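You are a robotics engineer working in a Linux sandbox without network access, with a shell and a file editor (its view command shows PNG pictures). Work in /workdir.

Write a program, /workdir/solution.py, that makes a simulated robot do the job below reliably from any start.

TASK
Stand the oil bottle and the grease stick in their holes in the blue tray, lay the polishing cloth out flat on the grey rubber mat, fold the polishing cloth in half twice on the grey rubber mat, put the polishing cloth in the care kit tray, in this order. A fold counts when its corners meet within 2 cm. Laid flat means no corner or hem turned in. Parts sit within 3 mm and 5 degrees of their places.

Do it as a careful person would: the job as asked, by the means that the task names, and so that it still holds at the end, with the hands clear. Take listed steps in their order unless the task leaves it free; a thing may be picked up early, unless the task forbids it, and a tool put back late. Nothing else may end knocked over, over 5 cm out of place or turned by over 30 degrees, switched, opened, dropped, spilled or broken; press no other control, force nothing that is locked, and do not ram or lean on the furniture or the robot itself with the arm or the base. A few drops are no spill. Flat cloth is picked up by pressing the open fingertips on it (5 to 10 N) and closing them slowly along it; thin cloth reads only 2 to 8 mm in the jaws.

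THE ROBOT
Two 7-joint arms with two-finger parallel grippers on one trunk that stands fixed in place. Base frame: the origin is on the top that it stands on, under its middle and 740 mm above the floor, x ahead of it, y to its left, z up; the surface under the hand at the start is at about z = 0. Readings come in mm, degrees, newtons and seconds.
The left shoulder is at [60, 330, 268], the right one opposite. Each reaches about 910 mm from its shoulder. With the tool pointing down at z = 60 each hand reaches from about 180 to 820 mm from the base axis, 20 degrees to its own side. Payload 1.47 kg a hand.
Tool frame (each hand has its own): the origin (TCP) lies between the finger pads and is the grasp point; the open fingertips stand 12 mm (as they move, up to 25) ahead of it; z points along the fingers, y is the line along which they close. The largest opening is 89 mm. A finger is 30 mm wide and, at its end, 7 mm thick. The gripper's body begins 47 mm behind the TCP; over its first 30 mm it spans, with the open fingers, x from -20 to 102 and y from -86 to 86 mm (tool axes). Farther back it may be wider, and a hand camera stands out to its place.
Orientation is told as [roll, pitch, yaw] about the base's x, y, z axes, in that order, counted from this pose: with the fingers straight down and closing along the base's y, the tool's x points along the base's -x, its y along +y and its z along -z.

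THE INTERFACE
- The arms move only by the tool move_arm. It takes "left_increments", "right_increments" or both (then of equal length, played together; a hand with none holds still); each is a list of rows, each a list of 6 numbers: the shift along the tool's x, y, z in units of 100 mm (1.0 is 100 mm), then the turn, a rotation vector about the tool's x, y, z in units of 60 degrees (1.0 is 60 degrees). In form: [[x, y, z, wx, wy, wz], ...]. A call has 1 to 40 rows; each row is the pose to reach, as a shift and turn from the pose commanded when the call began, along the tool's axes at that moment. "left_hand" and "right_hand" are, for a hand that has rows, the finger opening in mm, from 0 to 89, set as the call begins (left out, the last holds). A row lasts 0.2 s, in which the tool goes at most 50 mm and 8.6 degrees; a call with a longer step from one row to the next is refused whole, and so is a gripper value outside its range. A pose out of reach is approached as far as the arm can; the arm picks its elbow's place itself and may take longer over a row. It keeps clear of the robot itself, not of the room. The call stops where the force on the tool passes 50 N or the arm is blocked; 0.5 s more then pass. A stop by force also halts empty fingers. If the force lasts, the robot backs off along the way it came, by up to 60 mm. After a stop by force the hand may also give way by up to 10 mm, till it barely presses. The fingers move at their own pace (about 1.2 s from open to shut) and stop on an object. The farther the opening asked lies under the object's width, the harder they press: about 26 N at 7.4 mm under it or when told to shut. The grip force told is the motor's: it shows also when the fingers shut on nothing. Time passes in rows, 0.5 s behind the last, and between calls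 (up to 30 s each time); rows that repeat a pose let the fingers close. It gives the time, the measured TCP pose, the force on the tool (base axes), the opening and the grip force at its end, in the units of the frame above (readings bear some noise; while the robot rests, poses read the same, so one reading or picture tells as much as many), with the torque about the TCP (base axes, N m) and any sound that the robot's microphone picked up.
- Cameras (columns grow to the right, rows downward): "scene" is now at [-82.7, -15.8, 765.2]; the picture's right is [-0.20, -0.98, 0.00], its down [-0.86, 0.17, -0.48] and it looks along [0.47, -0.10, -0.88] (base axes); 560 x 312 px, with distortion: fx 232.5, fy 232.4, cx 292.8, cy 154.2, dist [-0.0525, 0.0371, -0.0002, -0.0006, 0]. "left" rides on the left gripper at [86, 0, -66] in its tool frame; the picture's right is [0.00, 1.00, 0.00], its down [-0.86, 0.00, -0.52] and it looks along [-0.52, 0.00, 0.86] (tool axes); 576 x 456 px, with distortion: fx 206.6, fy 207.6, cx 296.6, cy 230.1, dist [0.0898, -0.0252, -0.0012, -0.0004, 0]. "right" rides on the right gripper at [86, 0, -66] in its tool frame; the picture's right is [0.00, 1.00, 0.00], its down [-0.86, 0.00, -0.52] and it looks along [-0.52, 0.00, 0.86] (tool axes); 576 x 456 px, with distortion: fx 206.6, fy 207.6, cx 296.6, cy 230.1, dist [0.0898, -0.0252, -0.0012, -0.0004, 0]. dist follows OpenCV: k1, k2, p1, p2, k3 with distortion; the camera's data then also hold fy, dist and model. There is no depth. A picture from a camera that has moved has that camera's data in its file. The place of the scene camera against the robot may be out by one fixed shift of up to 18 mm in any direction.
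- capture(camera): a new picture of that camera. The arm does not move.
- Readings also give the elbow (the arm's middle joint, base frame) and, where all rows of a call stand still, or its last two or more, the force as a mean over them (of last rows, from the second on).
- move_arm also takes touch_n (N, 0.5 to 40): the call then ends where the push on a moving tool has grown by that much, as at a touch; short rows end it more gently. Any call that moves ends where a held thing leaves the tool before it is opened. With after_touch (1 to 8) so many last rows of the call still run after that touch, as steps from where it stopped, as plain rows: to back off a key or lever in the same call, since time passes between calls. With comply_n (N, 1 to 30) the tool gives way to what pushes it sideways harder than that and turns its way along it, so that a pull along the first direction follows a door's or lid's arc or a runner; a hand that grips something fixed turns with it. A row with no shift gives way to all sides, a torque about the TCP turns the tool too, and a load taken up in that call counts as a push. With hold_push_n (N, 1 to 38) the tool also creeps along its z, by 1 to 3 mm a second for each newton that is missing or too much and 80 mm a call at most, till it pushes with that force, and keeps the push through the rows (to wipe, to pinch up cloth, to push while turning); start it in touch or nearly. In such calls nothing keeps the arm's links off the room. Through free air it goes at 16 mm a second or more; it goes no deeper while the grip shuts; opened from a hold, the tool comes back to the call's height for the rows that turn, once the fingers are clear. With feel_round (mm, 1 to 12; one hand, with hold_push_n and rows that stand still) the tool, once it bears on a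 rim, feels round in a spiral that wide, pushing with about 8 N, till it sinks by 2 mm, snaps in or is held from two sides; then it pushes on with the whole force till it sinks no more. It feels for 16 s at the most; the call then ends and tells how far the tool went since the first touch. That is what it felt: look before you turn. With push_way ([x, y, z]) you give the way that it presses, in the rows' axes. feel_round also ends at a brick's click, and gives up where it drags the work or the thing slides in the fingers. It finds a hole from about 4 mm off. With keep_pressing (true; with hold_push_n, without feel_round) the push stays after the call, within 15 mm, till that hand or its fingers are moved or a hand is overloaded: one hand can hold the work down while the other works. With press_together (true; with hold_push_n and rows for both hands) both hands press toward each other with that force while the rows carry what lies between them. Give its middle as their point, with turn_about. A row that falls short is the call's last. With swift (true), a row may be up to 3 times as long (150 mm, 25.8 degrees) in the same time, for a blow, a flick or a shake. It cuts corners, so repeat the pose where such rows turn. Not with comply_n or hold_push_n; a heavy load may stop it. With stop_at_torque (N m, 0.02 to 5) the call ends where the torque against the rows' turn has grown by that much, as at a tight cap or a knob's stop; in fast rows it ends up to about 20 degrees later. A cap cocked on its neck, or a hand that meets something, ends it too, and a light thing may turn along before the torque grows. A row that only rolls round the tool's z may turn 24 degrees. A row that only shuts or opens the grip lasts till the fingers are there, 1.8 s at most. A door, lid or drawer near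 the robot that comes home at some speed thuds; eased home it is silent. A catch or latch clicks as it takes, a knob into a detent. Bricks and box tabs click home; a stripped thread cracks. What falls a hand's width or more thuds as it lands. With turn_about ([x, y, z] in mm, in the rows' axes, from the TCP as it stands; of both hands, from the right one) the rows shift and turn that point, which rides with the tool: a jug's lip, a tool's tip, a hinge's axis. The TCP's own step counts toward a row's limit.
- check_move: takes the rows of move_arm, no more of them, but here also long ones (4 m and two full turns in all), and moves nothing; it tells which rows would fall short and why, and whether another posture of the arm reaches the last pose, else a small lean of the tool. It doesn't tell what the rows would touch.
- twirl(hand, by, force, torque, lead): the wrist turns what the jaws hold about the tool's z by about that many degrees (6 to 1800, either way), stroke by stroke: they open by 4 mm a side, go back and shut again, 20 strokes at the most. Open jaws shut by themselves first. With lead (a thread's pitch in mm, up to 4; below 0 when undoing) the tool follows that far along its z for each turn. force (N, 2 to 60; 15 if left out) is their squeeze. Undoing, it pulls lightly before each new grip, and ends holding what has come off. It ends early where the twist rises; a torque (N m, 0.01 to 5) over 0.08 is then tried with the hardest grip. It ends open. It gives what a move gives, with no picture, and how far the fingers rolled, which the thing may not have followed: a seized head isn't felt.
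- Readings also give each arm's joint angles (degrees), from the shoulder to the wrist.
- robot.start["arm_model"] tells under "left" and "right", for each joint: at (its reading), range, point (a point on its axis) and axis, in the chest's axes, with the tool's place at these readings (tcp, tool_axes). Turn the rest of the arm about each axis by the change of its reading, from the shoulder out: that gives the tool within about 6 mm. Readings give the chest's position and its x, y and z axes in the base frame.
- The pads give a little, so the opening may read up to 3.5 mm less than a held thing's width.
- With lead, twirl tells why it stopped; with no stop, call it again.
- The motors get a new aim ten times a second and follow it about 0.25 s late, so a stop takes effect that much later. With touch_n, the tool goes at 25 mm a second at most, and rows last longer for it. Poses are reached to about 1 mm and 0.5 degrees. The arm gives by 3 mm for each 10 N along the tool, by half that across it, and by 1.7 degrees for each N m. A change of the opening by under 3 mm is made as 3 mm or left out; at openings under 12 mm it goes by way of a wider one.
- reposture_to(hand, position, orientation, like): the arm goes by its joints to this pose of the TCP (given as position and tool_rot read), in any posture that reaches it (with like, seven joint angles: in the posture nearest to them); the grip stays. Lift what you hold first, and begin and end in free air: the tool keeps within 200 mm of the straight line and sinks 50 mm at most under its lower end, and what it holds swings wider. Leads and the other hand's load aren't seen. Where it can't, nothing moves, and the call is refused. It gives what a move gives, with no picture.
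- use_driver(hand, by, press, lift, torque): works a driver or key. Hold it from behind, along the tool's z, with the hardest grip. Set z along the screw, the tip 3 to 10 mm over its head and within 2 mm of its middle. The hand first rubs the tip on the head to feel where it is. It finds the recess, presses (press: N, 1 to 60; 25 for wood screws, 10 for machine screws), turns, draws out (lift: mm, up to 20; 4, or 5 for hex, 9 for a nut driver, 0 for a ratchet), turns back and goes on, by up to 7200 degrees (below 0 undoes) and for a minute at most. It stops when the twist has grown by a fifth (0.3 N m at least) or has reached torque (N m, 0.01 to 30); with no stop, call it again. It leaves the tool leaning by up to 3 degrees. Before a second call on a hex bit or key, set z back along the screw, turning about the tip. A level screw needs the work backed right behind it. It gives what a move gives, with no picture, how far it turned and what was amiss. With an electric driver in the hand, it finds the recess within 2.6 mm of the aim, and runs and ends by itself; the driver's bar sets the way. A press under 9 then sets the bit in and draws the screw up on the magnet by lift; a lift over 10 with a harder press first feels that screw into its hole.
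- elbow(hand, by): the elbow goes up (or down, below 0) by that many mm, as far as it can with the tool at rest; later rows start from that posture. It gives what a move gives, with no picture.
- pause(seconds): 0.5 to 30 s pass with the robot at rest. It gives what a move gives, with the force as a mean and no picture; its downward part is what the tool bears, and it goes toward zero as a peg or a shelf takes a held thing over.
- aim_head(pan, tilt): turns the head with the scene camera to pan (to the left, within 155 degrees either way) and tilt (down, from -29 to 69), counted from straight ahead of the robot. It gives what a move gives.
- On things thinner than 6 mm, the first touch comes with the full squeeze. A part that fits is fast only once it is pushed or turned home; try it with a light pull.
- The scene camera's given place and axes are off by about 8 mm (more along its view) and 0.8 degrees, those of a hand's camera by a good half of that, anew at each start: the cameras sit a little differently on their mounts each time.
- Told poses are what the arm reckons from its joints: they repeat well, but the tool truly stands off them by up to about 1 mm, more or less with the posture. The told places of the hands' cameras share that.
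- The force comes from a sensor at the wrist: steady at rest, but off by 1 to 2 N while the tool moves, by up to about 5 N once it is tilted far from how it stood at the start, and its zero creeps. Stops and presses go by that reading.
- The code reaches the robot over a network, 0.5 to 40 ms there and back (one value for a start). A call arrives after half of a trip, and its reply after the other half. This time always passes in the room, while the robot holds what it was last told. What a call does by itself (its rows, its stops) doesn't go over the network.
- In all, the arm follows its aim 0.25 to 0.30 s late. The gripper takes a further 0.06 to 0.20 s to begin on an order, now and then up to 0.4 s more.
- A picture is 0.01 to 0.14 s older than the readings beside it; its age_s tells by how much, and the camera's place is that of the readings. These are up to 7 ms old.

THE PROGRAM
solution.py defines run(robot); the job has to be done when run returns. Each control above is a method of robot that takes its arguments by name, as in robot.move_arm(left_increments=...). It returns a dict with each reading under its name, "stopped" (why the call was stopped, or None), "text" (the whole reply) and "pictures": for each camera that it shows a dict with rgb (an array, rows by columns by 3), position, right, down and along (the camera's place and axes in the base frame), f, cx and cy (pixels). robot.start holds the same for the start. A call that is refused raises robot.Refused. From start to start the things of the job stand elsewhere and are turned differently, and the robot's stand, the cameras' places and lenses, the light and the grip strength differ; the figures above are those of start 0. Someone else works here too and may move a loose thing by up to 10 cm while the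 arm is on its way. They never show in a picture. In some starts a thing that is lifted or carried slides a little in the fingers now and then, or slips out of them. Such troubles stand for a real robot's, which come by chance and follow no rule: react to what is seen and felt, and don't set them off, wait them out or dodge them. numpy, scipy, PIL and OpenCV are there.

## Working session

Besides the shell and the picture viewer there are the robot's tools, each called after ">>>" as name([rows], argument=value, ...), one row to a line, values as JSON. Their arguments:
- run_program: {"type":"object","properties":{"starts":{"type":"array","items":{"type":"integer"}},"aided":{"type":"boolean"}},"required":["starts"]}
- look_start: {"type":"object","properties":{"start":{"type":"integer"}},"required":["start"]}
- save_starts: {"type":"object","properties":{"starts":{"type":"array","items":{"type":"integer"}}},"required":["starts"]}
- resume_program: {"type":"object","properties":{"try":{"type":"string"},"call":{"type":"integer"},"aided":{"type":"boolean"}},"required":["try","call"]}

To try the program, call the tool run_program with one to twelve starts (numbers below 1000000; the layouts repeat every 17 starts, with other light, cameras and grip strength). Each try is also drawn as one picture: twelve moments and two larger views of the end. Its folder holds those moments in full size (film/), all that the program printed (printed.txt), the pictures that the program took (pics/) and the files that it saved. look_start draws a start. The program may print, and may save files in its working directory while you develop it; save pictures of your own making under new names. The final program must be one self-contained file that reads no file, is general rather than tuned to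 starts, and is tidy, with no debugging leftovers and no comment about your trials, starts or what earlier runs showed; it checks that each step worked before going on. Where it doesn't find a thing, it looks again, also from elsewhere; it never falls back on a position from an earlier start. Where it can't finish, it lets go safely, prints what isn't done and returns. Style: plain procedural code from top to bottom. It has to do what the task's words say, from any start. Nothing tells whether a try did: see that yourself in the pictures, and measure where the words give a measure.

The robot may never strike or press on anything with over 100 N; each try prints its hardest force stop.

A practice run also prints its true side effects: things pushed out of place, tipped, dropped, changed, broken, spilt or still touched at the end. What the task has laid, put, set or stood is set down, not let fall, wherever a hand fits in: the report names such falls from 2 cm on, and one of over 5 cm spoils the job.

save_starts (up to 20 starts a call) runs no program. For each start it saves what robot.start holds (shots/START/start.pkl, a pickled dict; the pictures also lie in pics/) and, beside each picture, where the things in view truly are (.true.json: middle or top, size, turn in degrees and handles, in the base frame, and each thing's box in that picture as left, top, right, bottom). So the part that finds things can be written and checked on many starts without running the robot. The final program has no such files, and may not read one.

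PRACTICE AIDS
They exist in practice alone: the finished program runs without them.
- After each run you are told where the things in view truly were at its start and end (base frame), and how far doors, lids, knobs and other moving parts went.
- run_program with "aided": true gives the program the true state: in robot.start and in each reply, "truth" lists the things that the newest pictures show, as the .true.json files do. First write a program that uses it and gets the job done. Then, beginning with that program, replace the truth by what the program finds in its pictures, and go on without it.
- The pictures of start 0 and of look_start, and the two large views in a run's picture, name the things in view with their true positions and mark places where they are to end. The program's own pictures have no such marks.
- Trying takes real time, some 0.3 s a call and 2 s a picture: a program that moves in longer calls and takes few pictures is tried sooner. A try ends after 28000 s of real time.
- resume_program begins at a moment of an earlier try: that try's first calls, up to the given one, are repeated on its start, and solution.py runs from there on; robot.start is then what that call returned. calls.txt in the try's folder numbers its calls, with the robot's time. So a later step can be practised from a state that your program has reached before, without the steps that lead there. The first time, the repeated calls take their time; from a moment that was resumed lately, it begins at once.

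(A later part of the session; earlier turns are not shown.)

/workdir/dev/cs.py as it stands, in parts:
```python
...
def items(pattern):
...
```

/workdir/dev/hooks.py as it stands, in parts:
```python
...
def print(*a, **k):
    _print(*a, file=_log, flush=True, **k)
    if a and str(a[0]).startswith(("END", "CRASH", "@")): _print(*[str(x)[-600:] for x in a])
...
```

>>> run_program(starts=[162,163,164,165,166,167,168,169,170,171,172,173], aided=false)

```text
start 162: the program ran to its end; ended at 2203 s after 1309 calls; force stops 0; side effects: none; picture: runs/092_start162/film.png
truly, at the start (base frame, mm): rail oil bottle middle [381.0, -262.0, 47.0], turned 49.0 degrees; grease stick middle [341.0, -375.0, 32.0], turned 75.0 degrees; polishing cloth middle [222.0, -111.0, 23.0], its own corners [[154.0, -186.0, 1.0], [157.0, -67.0, 1.0], [311.0, -87.0, 4.0], [229.0, -199.0, 4.0]], 29% lying open; grey rubber mat top [491.0, 4.0, 3.0], turned 45.0 degrees; care kit tray top [767.0, 223.0, 4.0], turned 45.0 degrees
truly, at the end (base frame, mm): rail oil bottle middle [620.0, 276.0, 53.0], turned 113.0 degrees; grease stick middle [715.0, 374.0, 38.0], turned 168.0 degrees; polishing cloth middle [776.0, 235.0, 10.0], its own corners [[660.0, 235.0, 19.0], [697.0, 242.0, 5.0], [672.0, 253.0, 10.0], [661.0, 237.0, 5.0]], 24% lying open; grey rubber mat top [491.0, 4.0, 3.0], turned 45.0 degrees; care kit tray top [770.0, 223.0, 4.0], turned 45.0 degrees; spare bearing bin middle [445.0, 644.0, 35.0], turned 47.0 degrees; ball bearing middle [469.0, 623.0, 11.0], turned 52.0 degrees; ball bearing middle [423.0, 665.0, 11.0], turned 46.0 degrees; ball bearing middle [506.0, 668.0, 11.0], turned 43.0 degrees; ball bearing middle [462.0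, 705.0, 11.0], turned 42.0 degrees
Trouble at 531 s: the cloth's corners may be 15 mm apart
Trouble at 1167 s: the cloth's corners may be 20 mm apart
Trouble at 1817 s: the cloth is no longer where it was

start 163: the program ran to its end; ended at 618 s after 341 calls; force stops 0; side effects: none; picture: runs/092_start163/film.png
truly, at the start (base frame, mm): rail oil bottle middle [284.0, -412.0, 47.0], turned 117.0 degrees; grease stick middle [319.0, -365.0, 32.0], turned -125.0 degrees; polishing cloth middle [210.0, -163.0, 17.0], its own corners [[133.0, -238.0, 1.0], [137.0, -117.0, 1.0], [326.0, -133.0, 3.0], [357.0, -206.0, 1.0]], 31% lying open; grey rubber mat top [491.0, 4.0, 3.0], turned 45.0 degrees; care kit tray top [767.0, 223.0, 4.0], turned 45.0 degrees
truly, at the end (base frame, mm): rail oil bottle middle [617.0, 277.0, 53.0], turned -149.0 degrees; grease stick middle [712.0, 374.0, 38.0], turned -32.0 degrees; polishing cloth middle [765.0, 221.0, 8.0], its own corners [[656.0, 217.0, 5.0], [654.0, 212.0, 11.0], [649.0, 210.0, 10.0], [653.0, 210.0, 8.0]], 26% lying open; grey rubber mat top [491.0, 4.0, 3.0], turned 45.0 degrees; care kit tray top [767.0, 223.0, 4.0], turned 45.0 degrees; ball bearing middle [385.0, 620.0, 11.0], turned 52.0 degrees; spare bearing bin middle [445.0, 644.0, 35.0], turned 47.0 degrees; ball bearing middle [469.0, 623.0, 11.0], turned 52.0 degrees; ball bearing middle [423.0, 665.0, 11.0], turned 46.0 degrees; ball bearing middle [506.0, 668.0, 11.0], turned 43.0 degrees; ball bearing middle [462.0, 705.0, 11.0], turned 42.0 degrees

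start 164: the program ran to its end; ended at 2074 s after 1370 calls; force stops 0; side effects: none; picture: runs/092_start164/film.png
truly, at the start (base frame, mm): rail oil bottle middle [264.0, -402.0, 47.0], turned -178.0 degrees; grease stick middle [375.0, -309.0, 32.0], turned 38.0 degrees; polishing cloth middle [234.0, -154.0, 18.0], its own corners [[162.0, -225.0, 1.0], [171.0, -105.0, 2.0], [330.0, -138.0, 4.0], [355.0, -232.0, 1.0]], 28% lying open; grey rubber mat top [491.0, 4.0, 3.0], turned 45.0 degrees; care kit tray top [767.0, 223.0, 4.0], turned 45.0 degrees; care kit tray middle [746.0, 244.0, 15.0], turned 45.0 degrees
truly, at the end (base frame, mm): rail oil bottle middle [618.0, 277.0, 53.0], turned -84.0 degrees; grease stick middle [713.0, 374.0, 38.0], turned 119.0 degrees; polishing cloth middle [494.0, 4.0, 4.0], its own corners [[728.0, 6.0, 14.0], [494.0, 216.0, 4.0], [258.0, 8.0, 12.0], [497.0, -228.0, 4.0]], 98% lying open; grey rubber mat top [491.0, 4.0, 3.0], turned 45.0 degrees; care kit tray top [768.0, 223.0, 4.0], turned 45.0 degrees; spare bearing bin middle [445.0, 644.0, 35.0], turned 47.0 degrees; ball bearing middle [469.0, 623.0, 11.0], turned 52.0 degrees; ball bearing middle [423.0, 665.0, 11.0], turned 46.0 degrees; ball bearing middle [506.0, 668.0, 11.0], turned 43.0 degrees; ball bearing middle [462.0, 705.0, 11.0], turned 42.0 degrees
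Trouble at 2070 s: the cloth would not lie flat
Not done: flattening, folding and stowing the cloth

start 165: the program ran to its end; ended at 1345 s after 734 calls; force stops 0; side effects: none; picture: runs/092_start165/film.png
truly, at the start (base frame, mm): rail oil bottle middle [208.0, -389.0, 47.0], turned -156.0 degrees; grease stick middle [276.0, -384.0, 32.0], turned 138.0 degrees; polishing cloth middle [232.0, -144.0, 20.0], its own corners [[158.0, -224.0, 1.0], [161.0, -102.0, 3.0], [328.0, -138.0, 4.0], [303.0, -259.0, 1.0]], 32% lying open; grey rubber mat top [491.0, 4.0, 3.0], turned 45.0 degrees; care kit tray top [767.0, 223.0, 4.0], turned 45.0 degrees; care kit tray middle [746.0, 244.0, 15.0], turned 45.0 degrees
truly, at the end (base frame, mm): rail oil bottle middle [617.0, 277.0, 53.0], turned -60.0 degrees; grease stick middle [711.0, 375.0, 38.0], turned -124.0 degrees; polishing cloth middle [769.0, 221.0, 9.0], its own corners [[655.0, 217.0, 18.0], [663.0, 215.0, 23.0], [660.0, 223.0, 5.0], [656.0, 216.0, 5.0]], 26% lying open; grey rubber mat top [491.0, 4.0, 3.0], turned 45.0 degrees; care kit tray top [767.0, 223.0, 4.0], turned 45.0 degrees; spare bearing bin middle [445.0, 644.0, 35.0], turned 47.0 degrees; ball bearing middle [469.0, 623.0, 11.0], turned 52.0 degrees; ball bearing middle [423.0, 665.0, 11.0], turned 46.0 degrees; ball bearing middle [506.0, 668.0, 11.0], turned 43.0 degrees; ball bearing middle [462.0, 705.0, 11.0], turned 42.0 degrees
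Trouble at 402 s: the cloth's corners may be 20 mm apart
Trouble at 862 s: the cloth's corners may be 20 mm apart

start 166: the program ran to its end; ended at 639 s after 344 calls; force stops 0; side effects: none; picture: runs/092_start166/film.png
truly, at the start (base frame, mm): rail oil bottle middle [376.0, -329.0, 47.0], turned 148.0 degrees; grease stick middle [264.0, -471.0, 32.0], turned 135.0 degrees; polishing cloth middle [205.0, -166.0, 21.0], its own corners [[119.0, -239.0, 1.0], [159.0, -120.0, 1.0], [309.0, -176.0, 1.0], [302.0, -289.0, 1.0]], 30% lying open; grey rubber mat top [491.0, 4.0, 3.0], turned 45.0 degrees; care kit tray top [767.0, 223.0, 4.0], turned 45.0 degrees
truly, at the end (base frame, mm): rail oil bottle middle [617.0, 277.0, 53.0], turned -132.0 degrees; grease stick middle [711.0, 374.0, 38.0], turned -101.0 degrees; polishing cloth middle [770.0, 223.0, 9.0], its own corners [[653.0, 207.0, 7.0], [660.0, 202.0, 6.0], [665.0, 206.0, 5.0], [659.0, 205.0, 18.0]], 26% lying open; grey rubber mat top [491.0, 4.0, 3.0], turned 45.0 degrees; care kit tray top [767.0, 223.0, 4.0], turned 45.0 degrees; spare bearing bin middle [445.0, 644.0, 35.0], turned 47.0 degrees; ball bearing middle [469.0, 623.0, 11.0], turned 52.0 degrees; ball bearing middle [423.0, 665.0, 11.0], turned 46.0 degrees; ball bearing middle [506.0, 668.0, 11.0], turned 43.0 degrees; ball bearing middle [462.0, 705.0, 11.0], turned 42.0 degrees
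Trouble at 196 s: the left hand lost its hold

start 167: the program ran to its end; ended at 625 s after 325 calls; force stops 0; side effects: none; picture: runs/092_start167/film.png
truly, at the start (base frame, mm): rail oil bottle middle [269.0, -351.0, 47.0], turned 167.0 degrees; grease stick middle [310.0, -402.0, 32.0], turned 137.0 degrees; polishing cloth middle [186.0, -168.0, 18.0], its own corners [[102.0, -232.0, 1.0], [133.0, -116.0, 1.0], [310.0, -154.0, 8.0], [319.0, -259.0, 10.0]], 30% lying open; grey rubber mat top [491.0, 4.0, 3.0], turned 45.0 degrees; care kit tray top [767.0, 223.0, 4.0], turned 45.0 degrees; care kit tray middle [746.0, 244.0, 15.0], turned 45.0 degrees
truly, at the end (base frame, mm): rail oil bottle middle [616.0, 278.0, 53.0], turned -108.0 degrees; grease stick middle [711.0, 375.0, 38.0], turned -119.0 degrees; polishing cloth middle [761.0, 224.0, 8.0], its own corners [[651.0, 219.0, 19.0], [649.0, 216.0, 17.0], [649.0, 219.0, 8.0], [652.0, 222.0, 5.0]], 26% lying open; grey rubber mat top [491.0, 4.0, 3.0], turned 45.0 degrees; care kit tray top [767.0, 224.0, 4.0], turned 45.0 degrees; ball bearing middle [385.0, 620.0, 11.0], turned 52.0 degrees; spare bearing bin middle [445.0, 644.0, 35.0], turned 47.0 degrees; ball bearing middle [469.0, 623.0, 11.0], turned 52.0 degrees; ball bearing middle [423.0, 665.0, 11.0], turned 46.0 degrees; ball bearing middle [506.0, 668.0, 11.0], turned 43.0 degrees; ball bearing middle [462.0, 705.0, 11.0], turned 42.0 degrees
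Trouble at 142 s: the left hand lost its hold

start 168: the program ran to its end; ended at 1416 s after 784 calls; force stops 2, the hardest at 50 N; side effects: none; picture: runs/092_start168/film.png
truly, at the start (base frame, mm): rail oil bottle middle [336.0, -303.0, 47.0], turned 12.0 degrees; grease stick middle [272.0, -375.0, 32.0], turned 173.0 degrees; polishing cloth middle [125.0, -162.0, 17.0], its own corners [[20.0, -184.0, 1.0], [87.0, -81.0, 1.0], [232.0, -181.0, 1.0], [237.0, -277.0, 2.0]], 30% lying open; grey rubber mat top [421.0, 4.0, 3.0], turned 45.0 degrees; care kit tray top [696.0, 223.0, 4.0], turned 45.0 degrees
truly, at the end (base frame, mm): rail oil bottle middle [547.0, 277.0, 53.0], turned 88.0 degrees; grease stick middle [642.0, 374.0, 38.0], turned -82.0 degrees; polishing cloth middle [695.0, 225.0, 8.0], its own corners [[584.0, 228.0, 12.0], [588.0, 228.0, 5.0], [580.0, 223.0, 5.0], [583.0, 223.0, 7.0]], 26% lying open; grey rubber mat top [421.0, 4.0, 3.0], turned 45.0 degrees; care kit tray top [697.0, 223.0, 4.0], turned 45.0 degrees; ball bearing middle [398.0, 623.0, 11.0], turned 52.0 degrees; spare bearing bin middle [375.0, 644.0, 35.0], turned 47.0 degrees; ball bearing middle [314.0, 620.0, 11.0], turned 52.0 degrees; ball bearing middle [435.0, 668.0, 11.0], turned 43.0 degrees; ball bearing middle [353.0, 665.0, 11.0], turned 46.0 degrees; ball bearing middle [392.0, 705.0, 11.0], turned 42.0 degrees; care kit tray middle [675.0, 244.0, 15.0], turned 45.0 degrees
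Trouble at 302 s: the arm was stopped: stopped in row 5 (left hand): the force on the tool passed its limit at 50 N (the readings are from after the stop); the commanded pose is now the measured one
Trouble at 361 s: the arm was stopped: stopped in row 6 (right hand): the force on the tool passed its limit at 50 N (the readings are from after the stop); the commanded pose is now the measured one
Trouble at 761 s: the cloth's corners may be 17 mm apart
Trouble at 973 s: the right hand lost its hold
Trouble at 1013 s: no corner of the cloth was seen

start 169: the program ran to its end; ended at 757 s after 442 calls; force stops 0; side effects: none; picture: runs/092_start169/film.png
truly, at the start (base frame, mm): rail oil bottle middle [310.0, -296.0, 47.0], turned -97.0 degrees; grease stick middle [271.0, -350.0, 32.0], turned 58.0 degrees; polishing cloth middle [114.0, -156.0, 19.0], its own corners [[46.0, -236.0, 1.0], [29.0, -123.0, 3.0], [211.0, -136.0, 1.0], [266.0, -220.0, 1.0]], 29% lying open; grey rubber mat top [421.0, 4.0, 3.0], turned 45.0 degrees; care kit tray top [696.0, 223.0, 4.0], turned 45.0 degrees; care kit tray middle [675.0, 244.0, 15.0], turned 45.0 degrees
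truly, at the end (base frame, mm): rail oil bottle middle [546.0, 278.0, 53.0], turned -23.0 degrees; grease stick middle [641.0, 374.0, 38.0], turned 156.0 degrees; polishing cloth middle [693.0, 224.0, 8.0], its own corners [[575.0, 229.0, 9.0], [579.0, 227.0, 7.0], [585.0, 226.0, 5.0], [605.0, 222.0, 11.0]], 26% lying open; grey rubber mat top [421.0, 4.0, 3.0], turned 45.0 degrees; care kit tray top [696.0, 223.0, 4.0], turned 45.0 degrees; ball bearing middle [398.0, 623.0, 11.0], turned 52.0 degrees; spare bearing bin middle [375.0, 644.0, 35.0], turned 47.0 degrees; ball bearing middle [435.0, 668.0, 11.0], turned 43.0 degrees; ball bearing middle [353.0, 665.0, 11.0], turned 46.0 degrees; ball bearing middle [392.0, 705.0, 11.0], turned 42.0 degrees; care kit tray middle [675.0, 244.0, 15.0], turned 45.0 degrees

start 170: the program ran to its end; ended at 1418 s after 841 calls; force stops 0; side effects: none; picture: runs/092_start170/film.png
truly, at the start (base frame, mm): rail oil bottle middle [362.0, -334.0, 47.0], turned -113.0 degrees; grease stick middle [228.0, -424.0, 32.0], turned -62.0 degrees; polishing cloth middle [166.0, -133.0, 21.0], its own corners [[68.0, -195.0, 1.0], [131.0, -88.0, 1.0], [266.0, -163.0, 1.0], [211.0, -272.0, 1.0]], 29% lying open; grey rubber mat top [491.0, 4.0, 3.0], turned 45.0 degrees; care kit tray top [767.0, 223.0, 4.0], turned 45.0 degrees; care kit tray middle [746.0, 244.0, 15.0], turned 45.0 degrees
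truly, at the end (base frame, mm): rail oil bottle middle [620.0, 275.0, 53.0], turned -49.0 degrees; grease stick middle [714.0, 373.0, 38.0], turned 55.0 degrees; polishing cloth middle [767.0, 220.0, 8.0], its own corners [[650.0, 206.0, 12.0], [655.0, 203.0, 6.0], [661.0, 206.0, 5.0], [655.0, 214.0, 11.0]], 27% lying open; grey rubber mat top [491.0, 4.0, 3.0], turned 45.0 degrees; care kit tray top [770.0, 222.0, 4.0], turned 45.0 degrees; spare bearing bin middle [445.0, 644.0, 35.0], turned 47.0 degrees; ball bearing middle [469.0, 623.0, 11.0], turned 52.0 degrees; ball bearing middle [423.0, 665.0, 11.0], turned 46.0 degrees; ball bearing middle [506.0, 668.0, 11.0], turned 43.0 degrees; ball bearing middle [462.0, 705.0, 11.0], turned 42.0 degrees
Trouble at 82 s: the left hand lost its hold
Trouble at 545 s: the cloth's corners may be 17 mm apart

start 171: the program ran to its end; ended at 504 s after 256 calls; force stops 0; side effects: none; picture: runs/092_start171/film.png
truly, at the start (base frame, mm): rail oil bottle middle [341.0, -310.0, 47.0], turned 86.0 degrees; grease stick middle [238.0, -353.0, 32.0], turned 35.0 degrees; polishing cloth middle [94.0, -140.0, 21.0], its own corners [[26.0, -224.0, 1.0], [30.0, -101.0, 3.0], [213.0, -136.0, 1.0], [172.0, -257.0, 1.0]], 29% lying open; grey rubber mat top [421.0, 4.0, 3.0], turned 45.0 degrees; care kit tray top [696.0, 223.0, 4.0], turned 45.0 degrees; care kit tray middle [675.0, 244.0, 15.0], turned 45.0 degrees
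truly, at the end (base frame, mm): rail oil bottle middle [545.0, 277.0, 53.0], turned 164.0 degrees; grease stick middle [640.0, 374.0, 38.0], turned 139.0 degrees; polishing cloth middle [702.0, 234.0, 10.0], its own corners [[587.0, 238.0, 5.0], [588.0, 230.0, 6.0], [587.0, 232.0, 7.0], [600.0, 251.0, 5.0]], 25% lying open; grey rubber mat top [421.0, 4.0, 3.0], turned 45.0 degrees; care kit tray top [696.0, 223.0, 4.0], turned 45.0 degrees; ball bearing middle [398.0, 623.0, 11.0], turned 52.0 degrees; spare bearing bin middle [375.0, 644.0, 35.0], turned 47.0 degrees; ball bearing middle [435.0, 668.0, 11.0], turned 43.0 degrees; ball bearing middle [353.0, 665.0, 11.0], turned 46.0 degrees; ball bearing middle [392.0, 705.0, 11.0], turned 42.0 degrees; care kit tray middle [675.0, 245.0, 15.0], turned 45.0 degrees

start 172: the program ran to its end; ended at 1743 s after 949 calls; force stops 3, the hardest at 50 N; side effects: none; picture: runs/092_start172/film.png
truly, at the start (base frame, mm): rail oil bottle middle [335.0, -291.0, 47.0], turned 10.0 degrees; grease stick middle [269.0, -391.0, 32.0], turned 32.0 degrees; polishing cloth middle [149.0, -114.0, 21.0], its own corners [[71.0, -188.0, 1.0], [102.0, -72.0, 1.0], [257.0, -110.0, 4.0], [263.0, -213.0, 1.0]], 30% lying open; grey rubber mat top [421.0, 4.0, 3.0], turned 45.0 degrees; care kit tray top [696.0, 223.0, 4.0], turned 45.0 degrees; care kit tray middle [675.0, 244.0, 15.0], turned 45.0 degrees
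truly, at the end (base frame, mm): rail oil bottle middle [544.0, 277.0, 53.0], turned 79.0 degrees; grease stick middle [640.0, 374.0, 38.0], turned 136.0 degrees; polishing cloth middle [683.0, 211.0, 8.0], its own corners [[564.0, 206.0, 7.0], [572.0, 202.0, 5.0], [581.0, 219.0, 5.0], [571.0, 210.0, 9.0]], 27% lying open; grey rubber mat top [421.0, 4.0, 3.0], turned 45.0 degrees; care kit tray top [696.0, 223.0, 4.0], turned 45.0 degrees; ball bearing middle [398.0, 623.0, 11.0], turned 52.0 degrees; spare bearing bin middle [375.0, 644.0, 35.0], turned 47.0 degrees; ball bearing middle [314.0, 620.0, 11.0], turned 52.0 degrees; ball bearing middle [435.0, 668.0, 11.0], turned 43.0 degrees; ball bearing middle [353.0, 665.0, 11.0], turned 46.0 degrees; ball bearing middle [392.0, 705.0, 11.0], turned 42.0 degrees; care kit tray middle [674.0, 244.0, 15.0], turned 45.0 degrees
Trouble at 185 s: the arm was stopped: stopped in row 2 (left hand): the force on the tool passed its limit at 50 N (the readings are from after the stop); the commanded pose is now the measured one
Trouble at 336 s: the arm was stopped: stopped in row 6 (left hand): the force on the tool passed its limit at 50 N (the readings are from after the stop); the commanded pose is now the measured one
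Trouble at 744 s: the cloth's corners may be 19 mm apart
Trouble at 1228 s: the cloth's corners may be 16 mm apart
Not done: the cloth's corners are about 21 mm apart

start 173: the program ran to its end; ended at 208 s after 126 calls; force stops 0; side effects: none; picture: runs/092_start173/film.png
truly, at the start (base frame, mm): rail oil bottle middle [364.0, -288.0, 47.0], turned 104.0 degrees; grease stick middle [426.0, -323.0, 32.0], turned -8.0 degrees; polishing cloth middle [202.0, -149.0, 17.0], its own corners [[175.0, -255.0, 1.0], [129.0, -136.0, 1.0], [291.0, -80.0, 1.0], [338.0, -200.0, 1.0]], 34% lying open; grey rubber mat top [295.0, 200.0, 3.0], turned 90.0 degrees; care kit tray top [335.0, 550.0, 4.0], turned 90.0 degrees; care kit tray middle [305.0, 550.0, 15.0], turned 90.0 degrees
truly, at the end (base frame, mm): rail oil bottle middle [376.0, 81.0, 50.0], turned 148.0 degrees; grease stick middle [426.0, -323.0, 32.0], turned -8.0 degrees; polishing cloth middle [202.0, -149.0, 17.0], its own corners [[175.0, -255.0, 1.0], [129.0, -136.0, 1.0], [291.0, -80.0, 1.0], [338.0, -200.0, 1.0]], 34% lying open; grey rubber mat top [295.0, 200.0, 3.0], turned 90.0 degrees; care kit tray top [335.0, 550.0, 4.0], turned 90.0 degrees; care kit tray middle [305.0, 550.0, 15.0], turned 90.0 degrees; red tape gun middle [281.0, -764.0, 29.0], turned -170.0 degrees
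Trouble at 95 s: the tray was not found
Trouble at 124 s: the tray was not found
Trouble at 143 s: the tray was not found
Trouble at 167 s: the tray was not found
Trouble at 186 s: the tray was not found
Trouble at 204 s: the tray was not found
Not done: standing the oil bottle in its hole; standing the grease stick in its hole; flattening, folding and stowing the cloth
```

```bash
cd /workdir; python3 - <<'EOF'
import numpy as np
C={162:[[660,235,19],[697,242,5],[672,253,10],[661,237,5]],163:[[656,217,5],[654,212,11],[649,210,10],[653,210,8]],165:[[655,217,18],[663,215,23],[660,223,5],[656,216,5]],166:[[653,207,7],[660,202,6],[665,206,5],[659,205,18]],167:[[651,219,19],[649,216,17],[649,219,8],[652,222,5]],168:[[584,228,12],[588,228,5],[580,223,5],[583,223,7]],169:[[575,229,9],[579,227,7],[585,226,5],[605,222,11]],170:[[650,206,12],[655,203,6],[661,206,5],[655,214,11]],171:[[587,238,5],[588,230,6],[587,232,7],[600,251,5]],172:[[564,206,7],[572,202,5],[581,219,5],[571,210,9]]}
for k,c in C.items():
    c=np.array(c,float); print(k,'3D %.1f'%max(np.linalg.norm(a-b) for a in c for b in c),'2D %.1f'%max(np.linalg.norm((a-b)[:2]) for a in c for b in c))
EOF
ls runs/092_start173/pics; grep -n -i "tray" src/p1_sight.py src/p2_parts.py; sed -n '/^def fit_tray/,/^def find_part/p' src/p1_sight.py | head -120; cat dev/load.py
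```

```text
162 3D 40.2 2D 37.7
163 3D 11.1 2D 9.9
165 3D 19.9 2D 8.5
166 3D 14.4 2D 12.0
167 3D 14.4 2D 6.7
168 3D 9.5 2D 9.4
169 3D 30.9 2D 30.8
170 3D 13.0 2D 11.0
171 3D 24.2 2D 24.2
172 3D 21.5 2D 21.4
000_left.json
000_left.png
000_right.json
000_right.png
000_scene.json
000_scene.png
005_scene.json
005_scene.png
008_right.json
008_right.png
010_right.json
010_right.png
013_right.json
013_right.png
017_left.json
017_left.png
019_left.json
019_left.png
022_left.json
022_left.png
024_scene.json
024_scene.png
026_right.json
026_right.png
028_right.json
028_right.png
041_scene.json
041_scene.png
043_left.json
043_left.png
046_left.json
046_left.png
048_left.json
048_left.png
051_left.json
051_left.png
053_left.json
053_left.png
056_left.json
056_left.png
058_left.json
058_left.png
061_scene.json
061_scene.png
062_scene.json
062_scene.png
064_left.json
064_left.png
066_left.json
066_left.png
069_left.json
069_left.png
071_left.json
071_left.png
074_left.json
074_left.png
076_left.json
076_left.png
078_left.json
078_left.png
081_left.json
081_left.png
083_scene.json
083_scene.png
084_scene.json
084_scene.png
086_left.json
086_left.png
088_left.json
088_left.png
091_left.json
091_left.png
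093_left.json
093_left.png
095_left.json
095_left.png
098_left.json
098_left.png
100_scene.json
100_scene.png
101_scene.json
101_scene.png
103_left.json
103_left.png
105_left.json
105_left.png
107_left.json
107_left.png
110_left.json
110_left.png
112_left.json
112_left.png
114_left.json
114_left.png
117_left.json
117_left.png
119_scene.json
119_scene.png
120_scene.json
120_scene.png
122_left.json
122_left.png
124_left.json
124_left.png
126_left.json
126_left.png
129_left.json
129_left.png
131_left.json
131_left.png
133_left.json
133_left.png
135_scene.json
135_scene.png
136_scene.json
136_scene.png
138_left.json
138_left.png
140_left.json
140_left.png
142_left.json
142_left.png
145_left.json
145_left.png
147_left.json
147_left.png
src/p1_sight.py:212:# ---------------------------------------------------------------- the tray
src/p1_sight.py:226:def fit_tray(picture, near):
src/p1_sight.py:227:    """The tray's middle and the direction from its hole strip to its bay, or None."""
src/p1_sight.py:229:    _, middle, angle = best_rectangle(picture, near, 330, TRAY_Z, TRAY_SIZE, bands, 4, range(0, 180, 3))
src/p1_sight.py:230:    score, middle, angle = best_rectangle(picture, middle, 210, TRAY_Z, TRAY_SIZE, bands, 1.5, angle + np.arange(-3, 3.1))
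src/p1_sight.py:247:def find_tray():
src/p1_sight.py:249:    for picture in search_pictures(["left"], G["tray"] and G["tray"][0]):
src/p1_sight.py:250:        score, near, _ = best_rectangle(picture, G["shoulder"]["left"][:2] + (250, 0), 620, TRAY_Z / 2, TRAY_SIZE,
src/p1_sight.py:255:            tray = fit_tray(picture, near)
src/p1_sight.py:256:            G["hole end"] = G["hole end"] or tray and tell_holes(picture, *tray)
src/p1_sight.py:257:            if tray and G["hole end"]:
src/p1_sight.py:258:                G["tray"], G["tray picture"] = tray, picture
src/p1_sight.py:261:    raise RuntimeError("the tray was not found")
src/p1_sight.py:265:    middle, angle = G["tray"]
src/p1_sight.py:273:    if G["tray"]:
src/p1_sight.py:274:        on_strip = local(points, *G["tray"])[..., 0] < -STRIP_OFFSET + 30
src/p1_sight.py:275:        height = np.where(beyond_tray(points) < 0, np.where(on_strip, STRIP_Z, TRAY_FLOOR), height)
src/p1_sight.py:350:                # The tray's blue floor dulls the match.
src/p1_sight.py:351:                found.append((quality + 0.08 * (ground_height(x[:2]) == TRAY_FLOOR), *part_pose(part, x)))
src/p2_parts.py:44:                   "height": TRAY_Z + way(abs(pitch)) @ (TIP - 12, 15)}
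src/p2_parts.py:120:    over_tray = G["tray"] and beyond_tray(route).min() < 40
src/p2_parts.py:121:    carry(hand, grasp, axis, route, OVER_TRAY + 12 if over_tray else max(foot[2], MAT_Z) + LOW)
src/p2_parts.py:145:    move({"left": [(p + (OVER_TRAY - HOLE_FLOOR) * UP, R)]}, step=20, rest=1)
src/p2_parts.py:159:    gate = max(np.argmax(np.r_[beyond_tray(route[:-1]), 0] < 45) - 1, 0)
src/p2_parts.py:162:        carry("left", grasp, UP, route[[gate]], OVER_TRAY)
src/p2_parts.py:164:        carry("left", grasp, UP, route[gate:], OVER_TRAY)
src/p2_parts.py:170:            move({"left": [(at(here, OVER_TRAY + 70), pose_of("left")[1])]}, step=15)
src/p2_parts.py:171:            carry("left", grasp, UP, route[gate:length(route - here).argmin() + 1][::-1], OVER_TRAY + 12)
src/p2_parts.py:184:    if G["tray"]:
src/p2_parts.py:185:        find_tray()
src/p2_parts.py:186:    if not (G["tray"] and stands_in_hole(name, G["tray picture"]) and stands_in_hole(name, look_aslant("left", hole_of(name)))):
src/p2_parts.py:191:        find_tray()
def fit_tray(picture, near):
    """The tray's middle and the direction from its hole strip to its bay, or None."""
    bands = [("blue", -5, 0), ("green", 4, 14)]
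    _, middle, angle = best_rectangle(picture, near, 330, TRAY_Z, TRAY_SIZE, bands, 4, range(0, 180, 3))
    score, middle, angle = best_rectangle(picture, middle, 210, TRAY_Z, TRAY_SIZE, bands, 1.5, angle + np.arange(-3, 3.1))
    strip = grid((0, 0), 20, 5).reshape(-1, 2) * (1, 5)
    ends = [at(middle - (STRIP_OFFSET + strip[:, :1]) * way(a) + strip[:, 1:] * way(a + 90), STRIP_Z)
            for a in (angle + 90, angle - 90)]
    dark = [colour(picture, "black", end).mean() for end in ends]
    return (middle, angle + (90, -90)[np.argmax(dark)]) if score > 0.5 and max(dark) > 0.25 else None


def tell_holes(picture, middle, angle):
    """Which end of the strip has which part's hole, told by their sizes, or None."""
    def contrasts(ends):
        return [fit_hole(picture, middle - STRIP_OFFSET * way(angle) + end * HOLE_OFFSET * way(angle + 90),
                         part["hole"], 9)[0] for end, part in zip(ends, PARTS.values())]
    ends = max(((1, -1), (-1, 1)), key=lambda ends: sum(contrasts(ends)))
    return dict(zip(PARTS, ends)) if min(contrasts(ends)) > 0.3 else None


def find_tray():
    bands = [("blue", -400, -5), ("green", 8, 25)]
    for picture in search_pictures(["left"], G["tray"] and G["tray"][0]):
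        score, near, _ = best_rectangle(picture, G["shoulder"]["left"][:2] + (250, 0), 620, TRAY_Z / 2, TRAY_SIZE,
                                        bands, 6, range(0, 180, 6))
        if score > 0.45:
            if picture["camera"] == "scene" or length(picture["place"][:2] - near) > 200:
                picture = look_down("left", near, 280)
            tray = fit_tray(picture, near)
            G["hole end"] = G["hole end"] or tray and tell_holes(picture, *tray)
            if tray and G["hole end"]:
                G["tray"], G["tray picture"] = tray, picture
                G["stowed"] = {name: hole_of(name) for name in G["stowed"]}
                return
    raise RuntimeError("the tray was not found")


def hole_of(name):
    middle, angle = G["tray"]
    return middle - STRIP_OFFSET * way(angle) + G["hole end"][name] * HOLE_OFFSET * way(angle + 90)


# ---------------------------------------------------------------- finding the bottle and the stick

def ground_height(points):
    height = np.where(beyond_mat(points) < 0, MAT_Z, 0.0)
    if G["tray"]:
        on_strip = local(points, *G["tray"])[..., 0] < -STRIP_OFFSET + 30
        height = np.where(beyond_tray(points) < 0, np.where(on_strip, STRIP_Z, TRAY_FLOOR), height)
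    return height


def part_match(picture, part, foot, axis, lowest=0):
    """Draw the part over the picture: how well its colours agree, and how much table shows round it."""
    across = unit(np.cross(axis, (0.1, 0.2, 1.0)))
    spokes = way(np.arange(0, 360, 15)).T @ [across, np.cross(axis, across)]
    level = (picture["place"] - foot) @ axis
    rings = sorted((ring for ring in part["outline"] if ring[2] > lowest), key=lambda ring: -abs(ring[0] + ring[2] - 2 * level))
    hulls = project(picture, np.array([np.r_[foot + max(z0, lowest) * axis + r0 * spokes, foot + z1 * axis + r1 * spokes]
                                       for z0, r0, z1, r1, _ in rings])).transpose(1, 2, 0)
    low, high = np.floor(hulls.min((0, 1))).astype(int), np.ceil(hulls.max((0, 1))).astype(int)
    margin = 3 + (high - low).min() // 4
    if (low < -margin).any() or (high >= np.add(picture["rgb"].shape[:2], margin)).any() or (high - low).max() > 330:
        return 0, 0
    low, high = np.maximum(low - margin, 0), np.minimum(high + margin, picture["rgb"].shape[:2])
    box = np.s_[low[0]:high[0], low[1]:high[1]]
    drawing = np.zeros((*(3 * (high - low)), 3), np.uint8)
    for hull, ring in zip(hulls, rings):
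        corners = np.int32(((hull - low)[:, ::-1] * 3 + 1) * 16)
        cv2.fillConvexPoly(drawing, cv2.convexHull(corners), [255 * (c == ring[4]) for c in part["colours"]], shift=4)
    drawing = cv2.GaussianBlur(cv2.resize(drawing, tuple((high - low)[::-1]), interpolation=cv2.INTER_AREA) / 255, (0, 0), 0.7)
    whole = drawing.sum(-1)
    around = (1 - whole) / (1 - whole).sum()
    agreement = []
    for k, name in enumerate(part["colours"]):
        drawn, shown = drawing[..., k], layer(picture, name)[box]
        if name in ("white", "black"):
            # These two count outside the drawing only where the ground has little of them.
            shown = shown * np.maximum(np.minimum(2 * whole, 1), 1 - 4 * (shown * around).sum())
        slack = 0.02 * whole.sum() + 4
        agreement.append((2 * (drawn * shown).sum() + slack) / ((drawn ** 2).sum() + (shown ** 2).sum() + slack))
    table = np.max([layer(picture, name)[box] for name in ("green", "grey", "blue")], 0)
    return np.prod(agreement) ** (1 / len(agreement)), (table * around).sum()


def part_pose(part, x):
    """A foot and an axis: of a part standing at x, y, or lying there toward a third number's bearing."""
    if len(x) == 2:
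        return at(x, ground_height(x)), UP
    axis = at(way(x[2]), 0)
    return at(x[:2], ground_height(x[:2]) + part["width"] / 2) - part["key height"] * axis, axis


def climb(quality, x):
    """The best quality near a first guess, and where it is."""
    simplex = np.vstack([x, x + np.diag([3, 3, 8][:len(x)])])
    result = minimize(lambda x: -quality(x), x, method="Nelder-Mead",
                      options=dict(initial_simplex=simplex, xatol=0.1, fatol=0.01))
    return -result.fun, result.x


def fit_upright(picture, name, foot, lowest=0):
    """An upright part whose foot is at a known height: its quality of match and its place."""
    return climb(lambda x: part_match(picture, PARTS[name], at(x, foot[2]), UP, lowest)[0], foot[:2])


def sightings(picture, name, near=(400, 50), reach=700):
    """What may be the part, standing or lying, best first: each its quality of match, foot and axis."""
    part = PARTS[name]
    spots = grid(near, reach, 3)
    reachable = (spots[..., 0] > 30) & (np.minimum(*(length(spots - G["shoulder"][hand][:2]) for hand in HANDS)) < 820)
    found = []
    for lying in (False, True):
        height = part["width"] / 2 if lying else part["key height"]
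        mask = reachable & (colour(picture, part["colours"][0], at(spots, ground_height(spots) + height)) > 0.5)
        _, _, stats, middles = cv2.connectedComponentsWithStats(np.uint8(mask))
        for middle in middles[(stats[:, 4] > 8) & (stats[:, 4] < 700)]:
            spot = spots[0, 0] + 3 * middle[::-1]
            tries = [np.r_[spot, angle] for angle in range(0, 360, 20)] if lying else [spot]
import pickle, json, glob, time, sys, os
for _f in sorted(glob.glob('/workdir/src/p[0-9]*.py')): exec(open(_f).read())
np.set_printoptions(precision=2, suppress=True, linewidth=200)
def fresh():
    G.update(mount={c: np.zeros(6) for c in ("left","right","scene")}, gain={c: np.ones(3) for c in ("left","right","scene")},
      shoulder={"left": np.array([60,330,268.]), "right": np.array([60,-330,268.])}, stowed={}, holding={})
fresh()
def shot(i):
    s=pickle.load(open('/workdir/shots/%d/start.pkl'%i,'rb'))
    t={}
    for c in ('left','right','scene'):
        for x in json.load(open('/workdir/shots/%d/pics/000_%s.true.json'%(i,c)))['things'][::-1]: t[x['name']]=x
    return s,t
```

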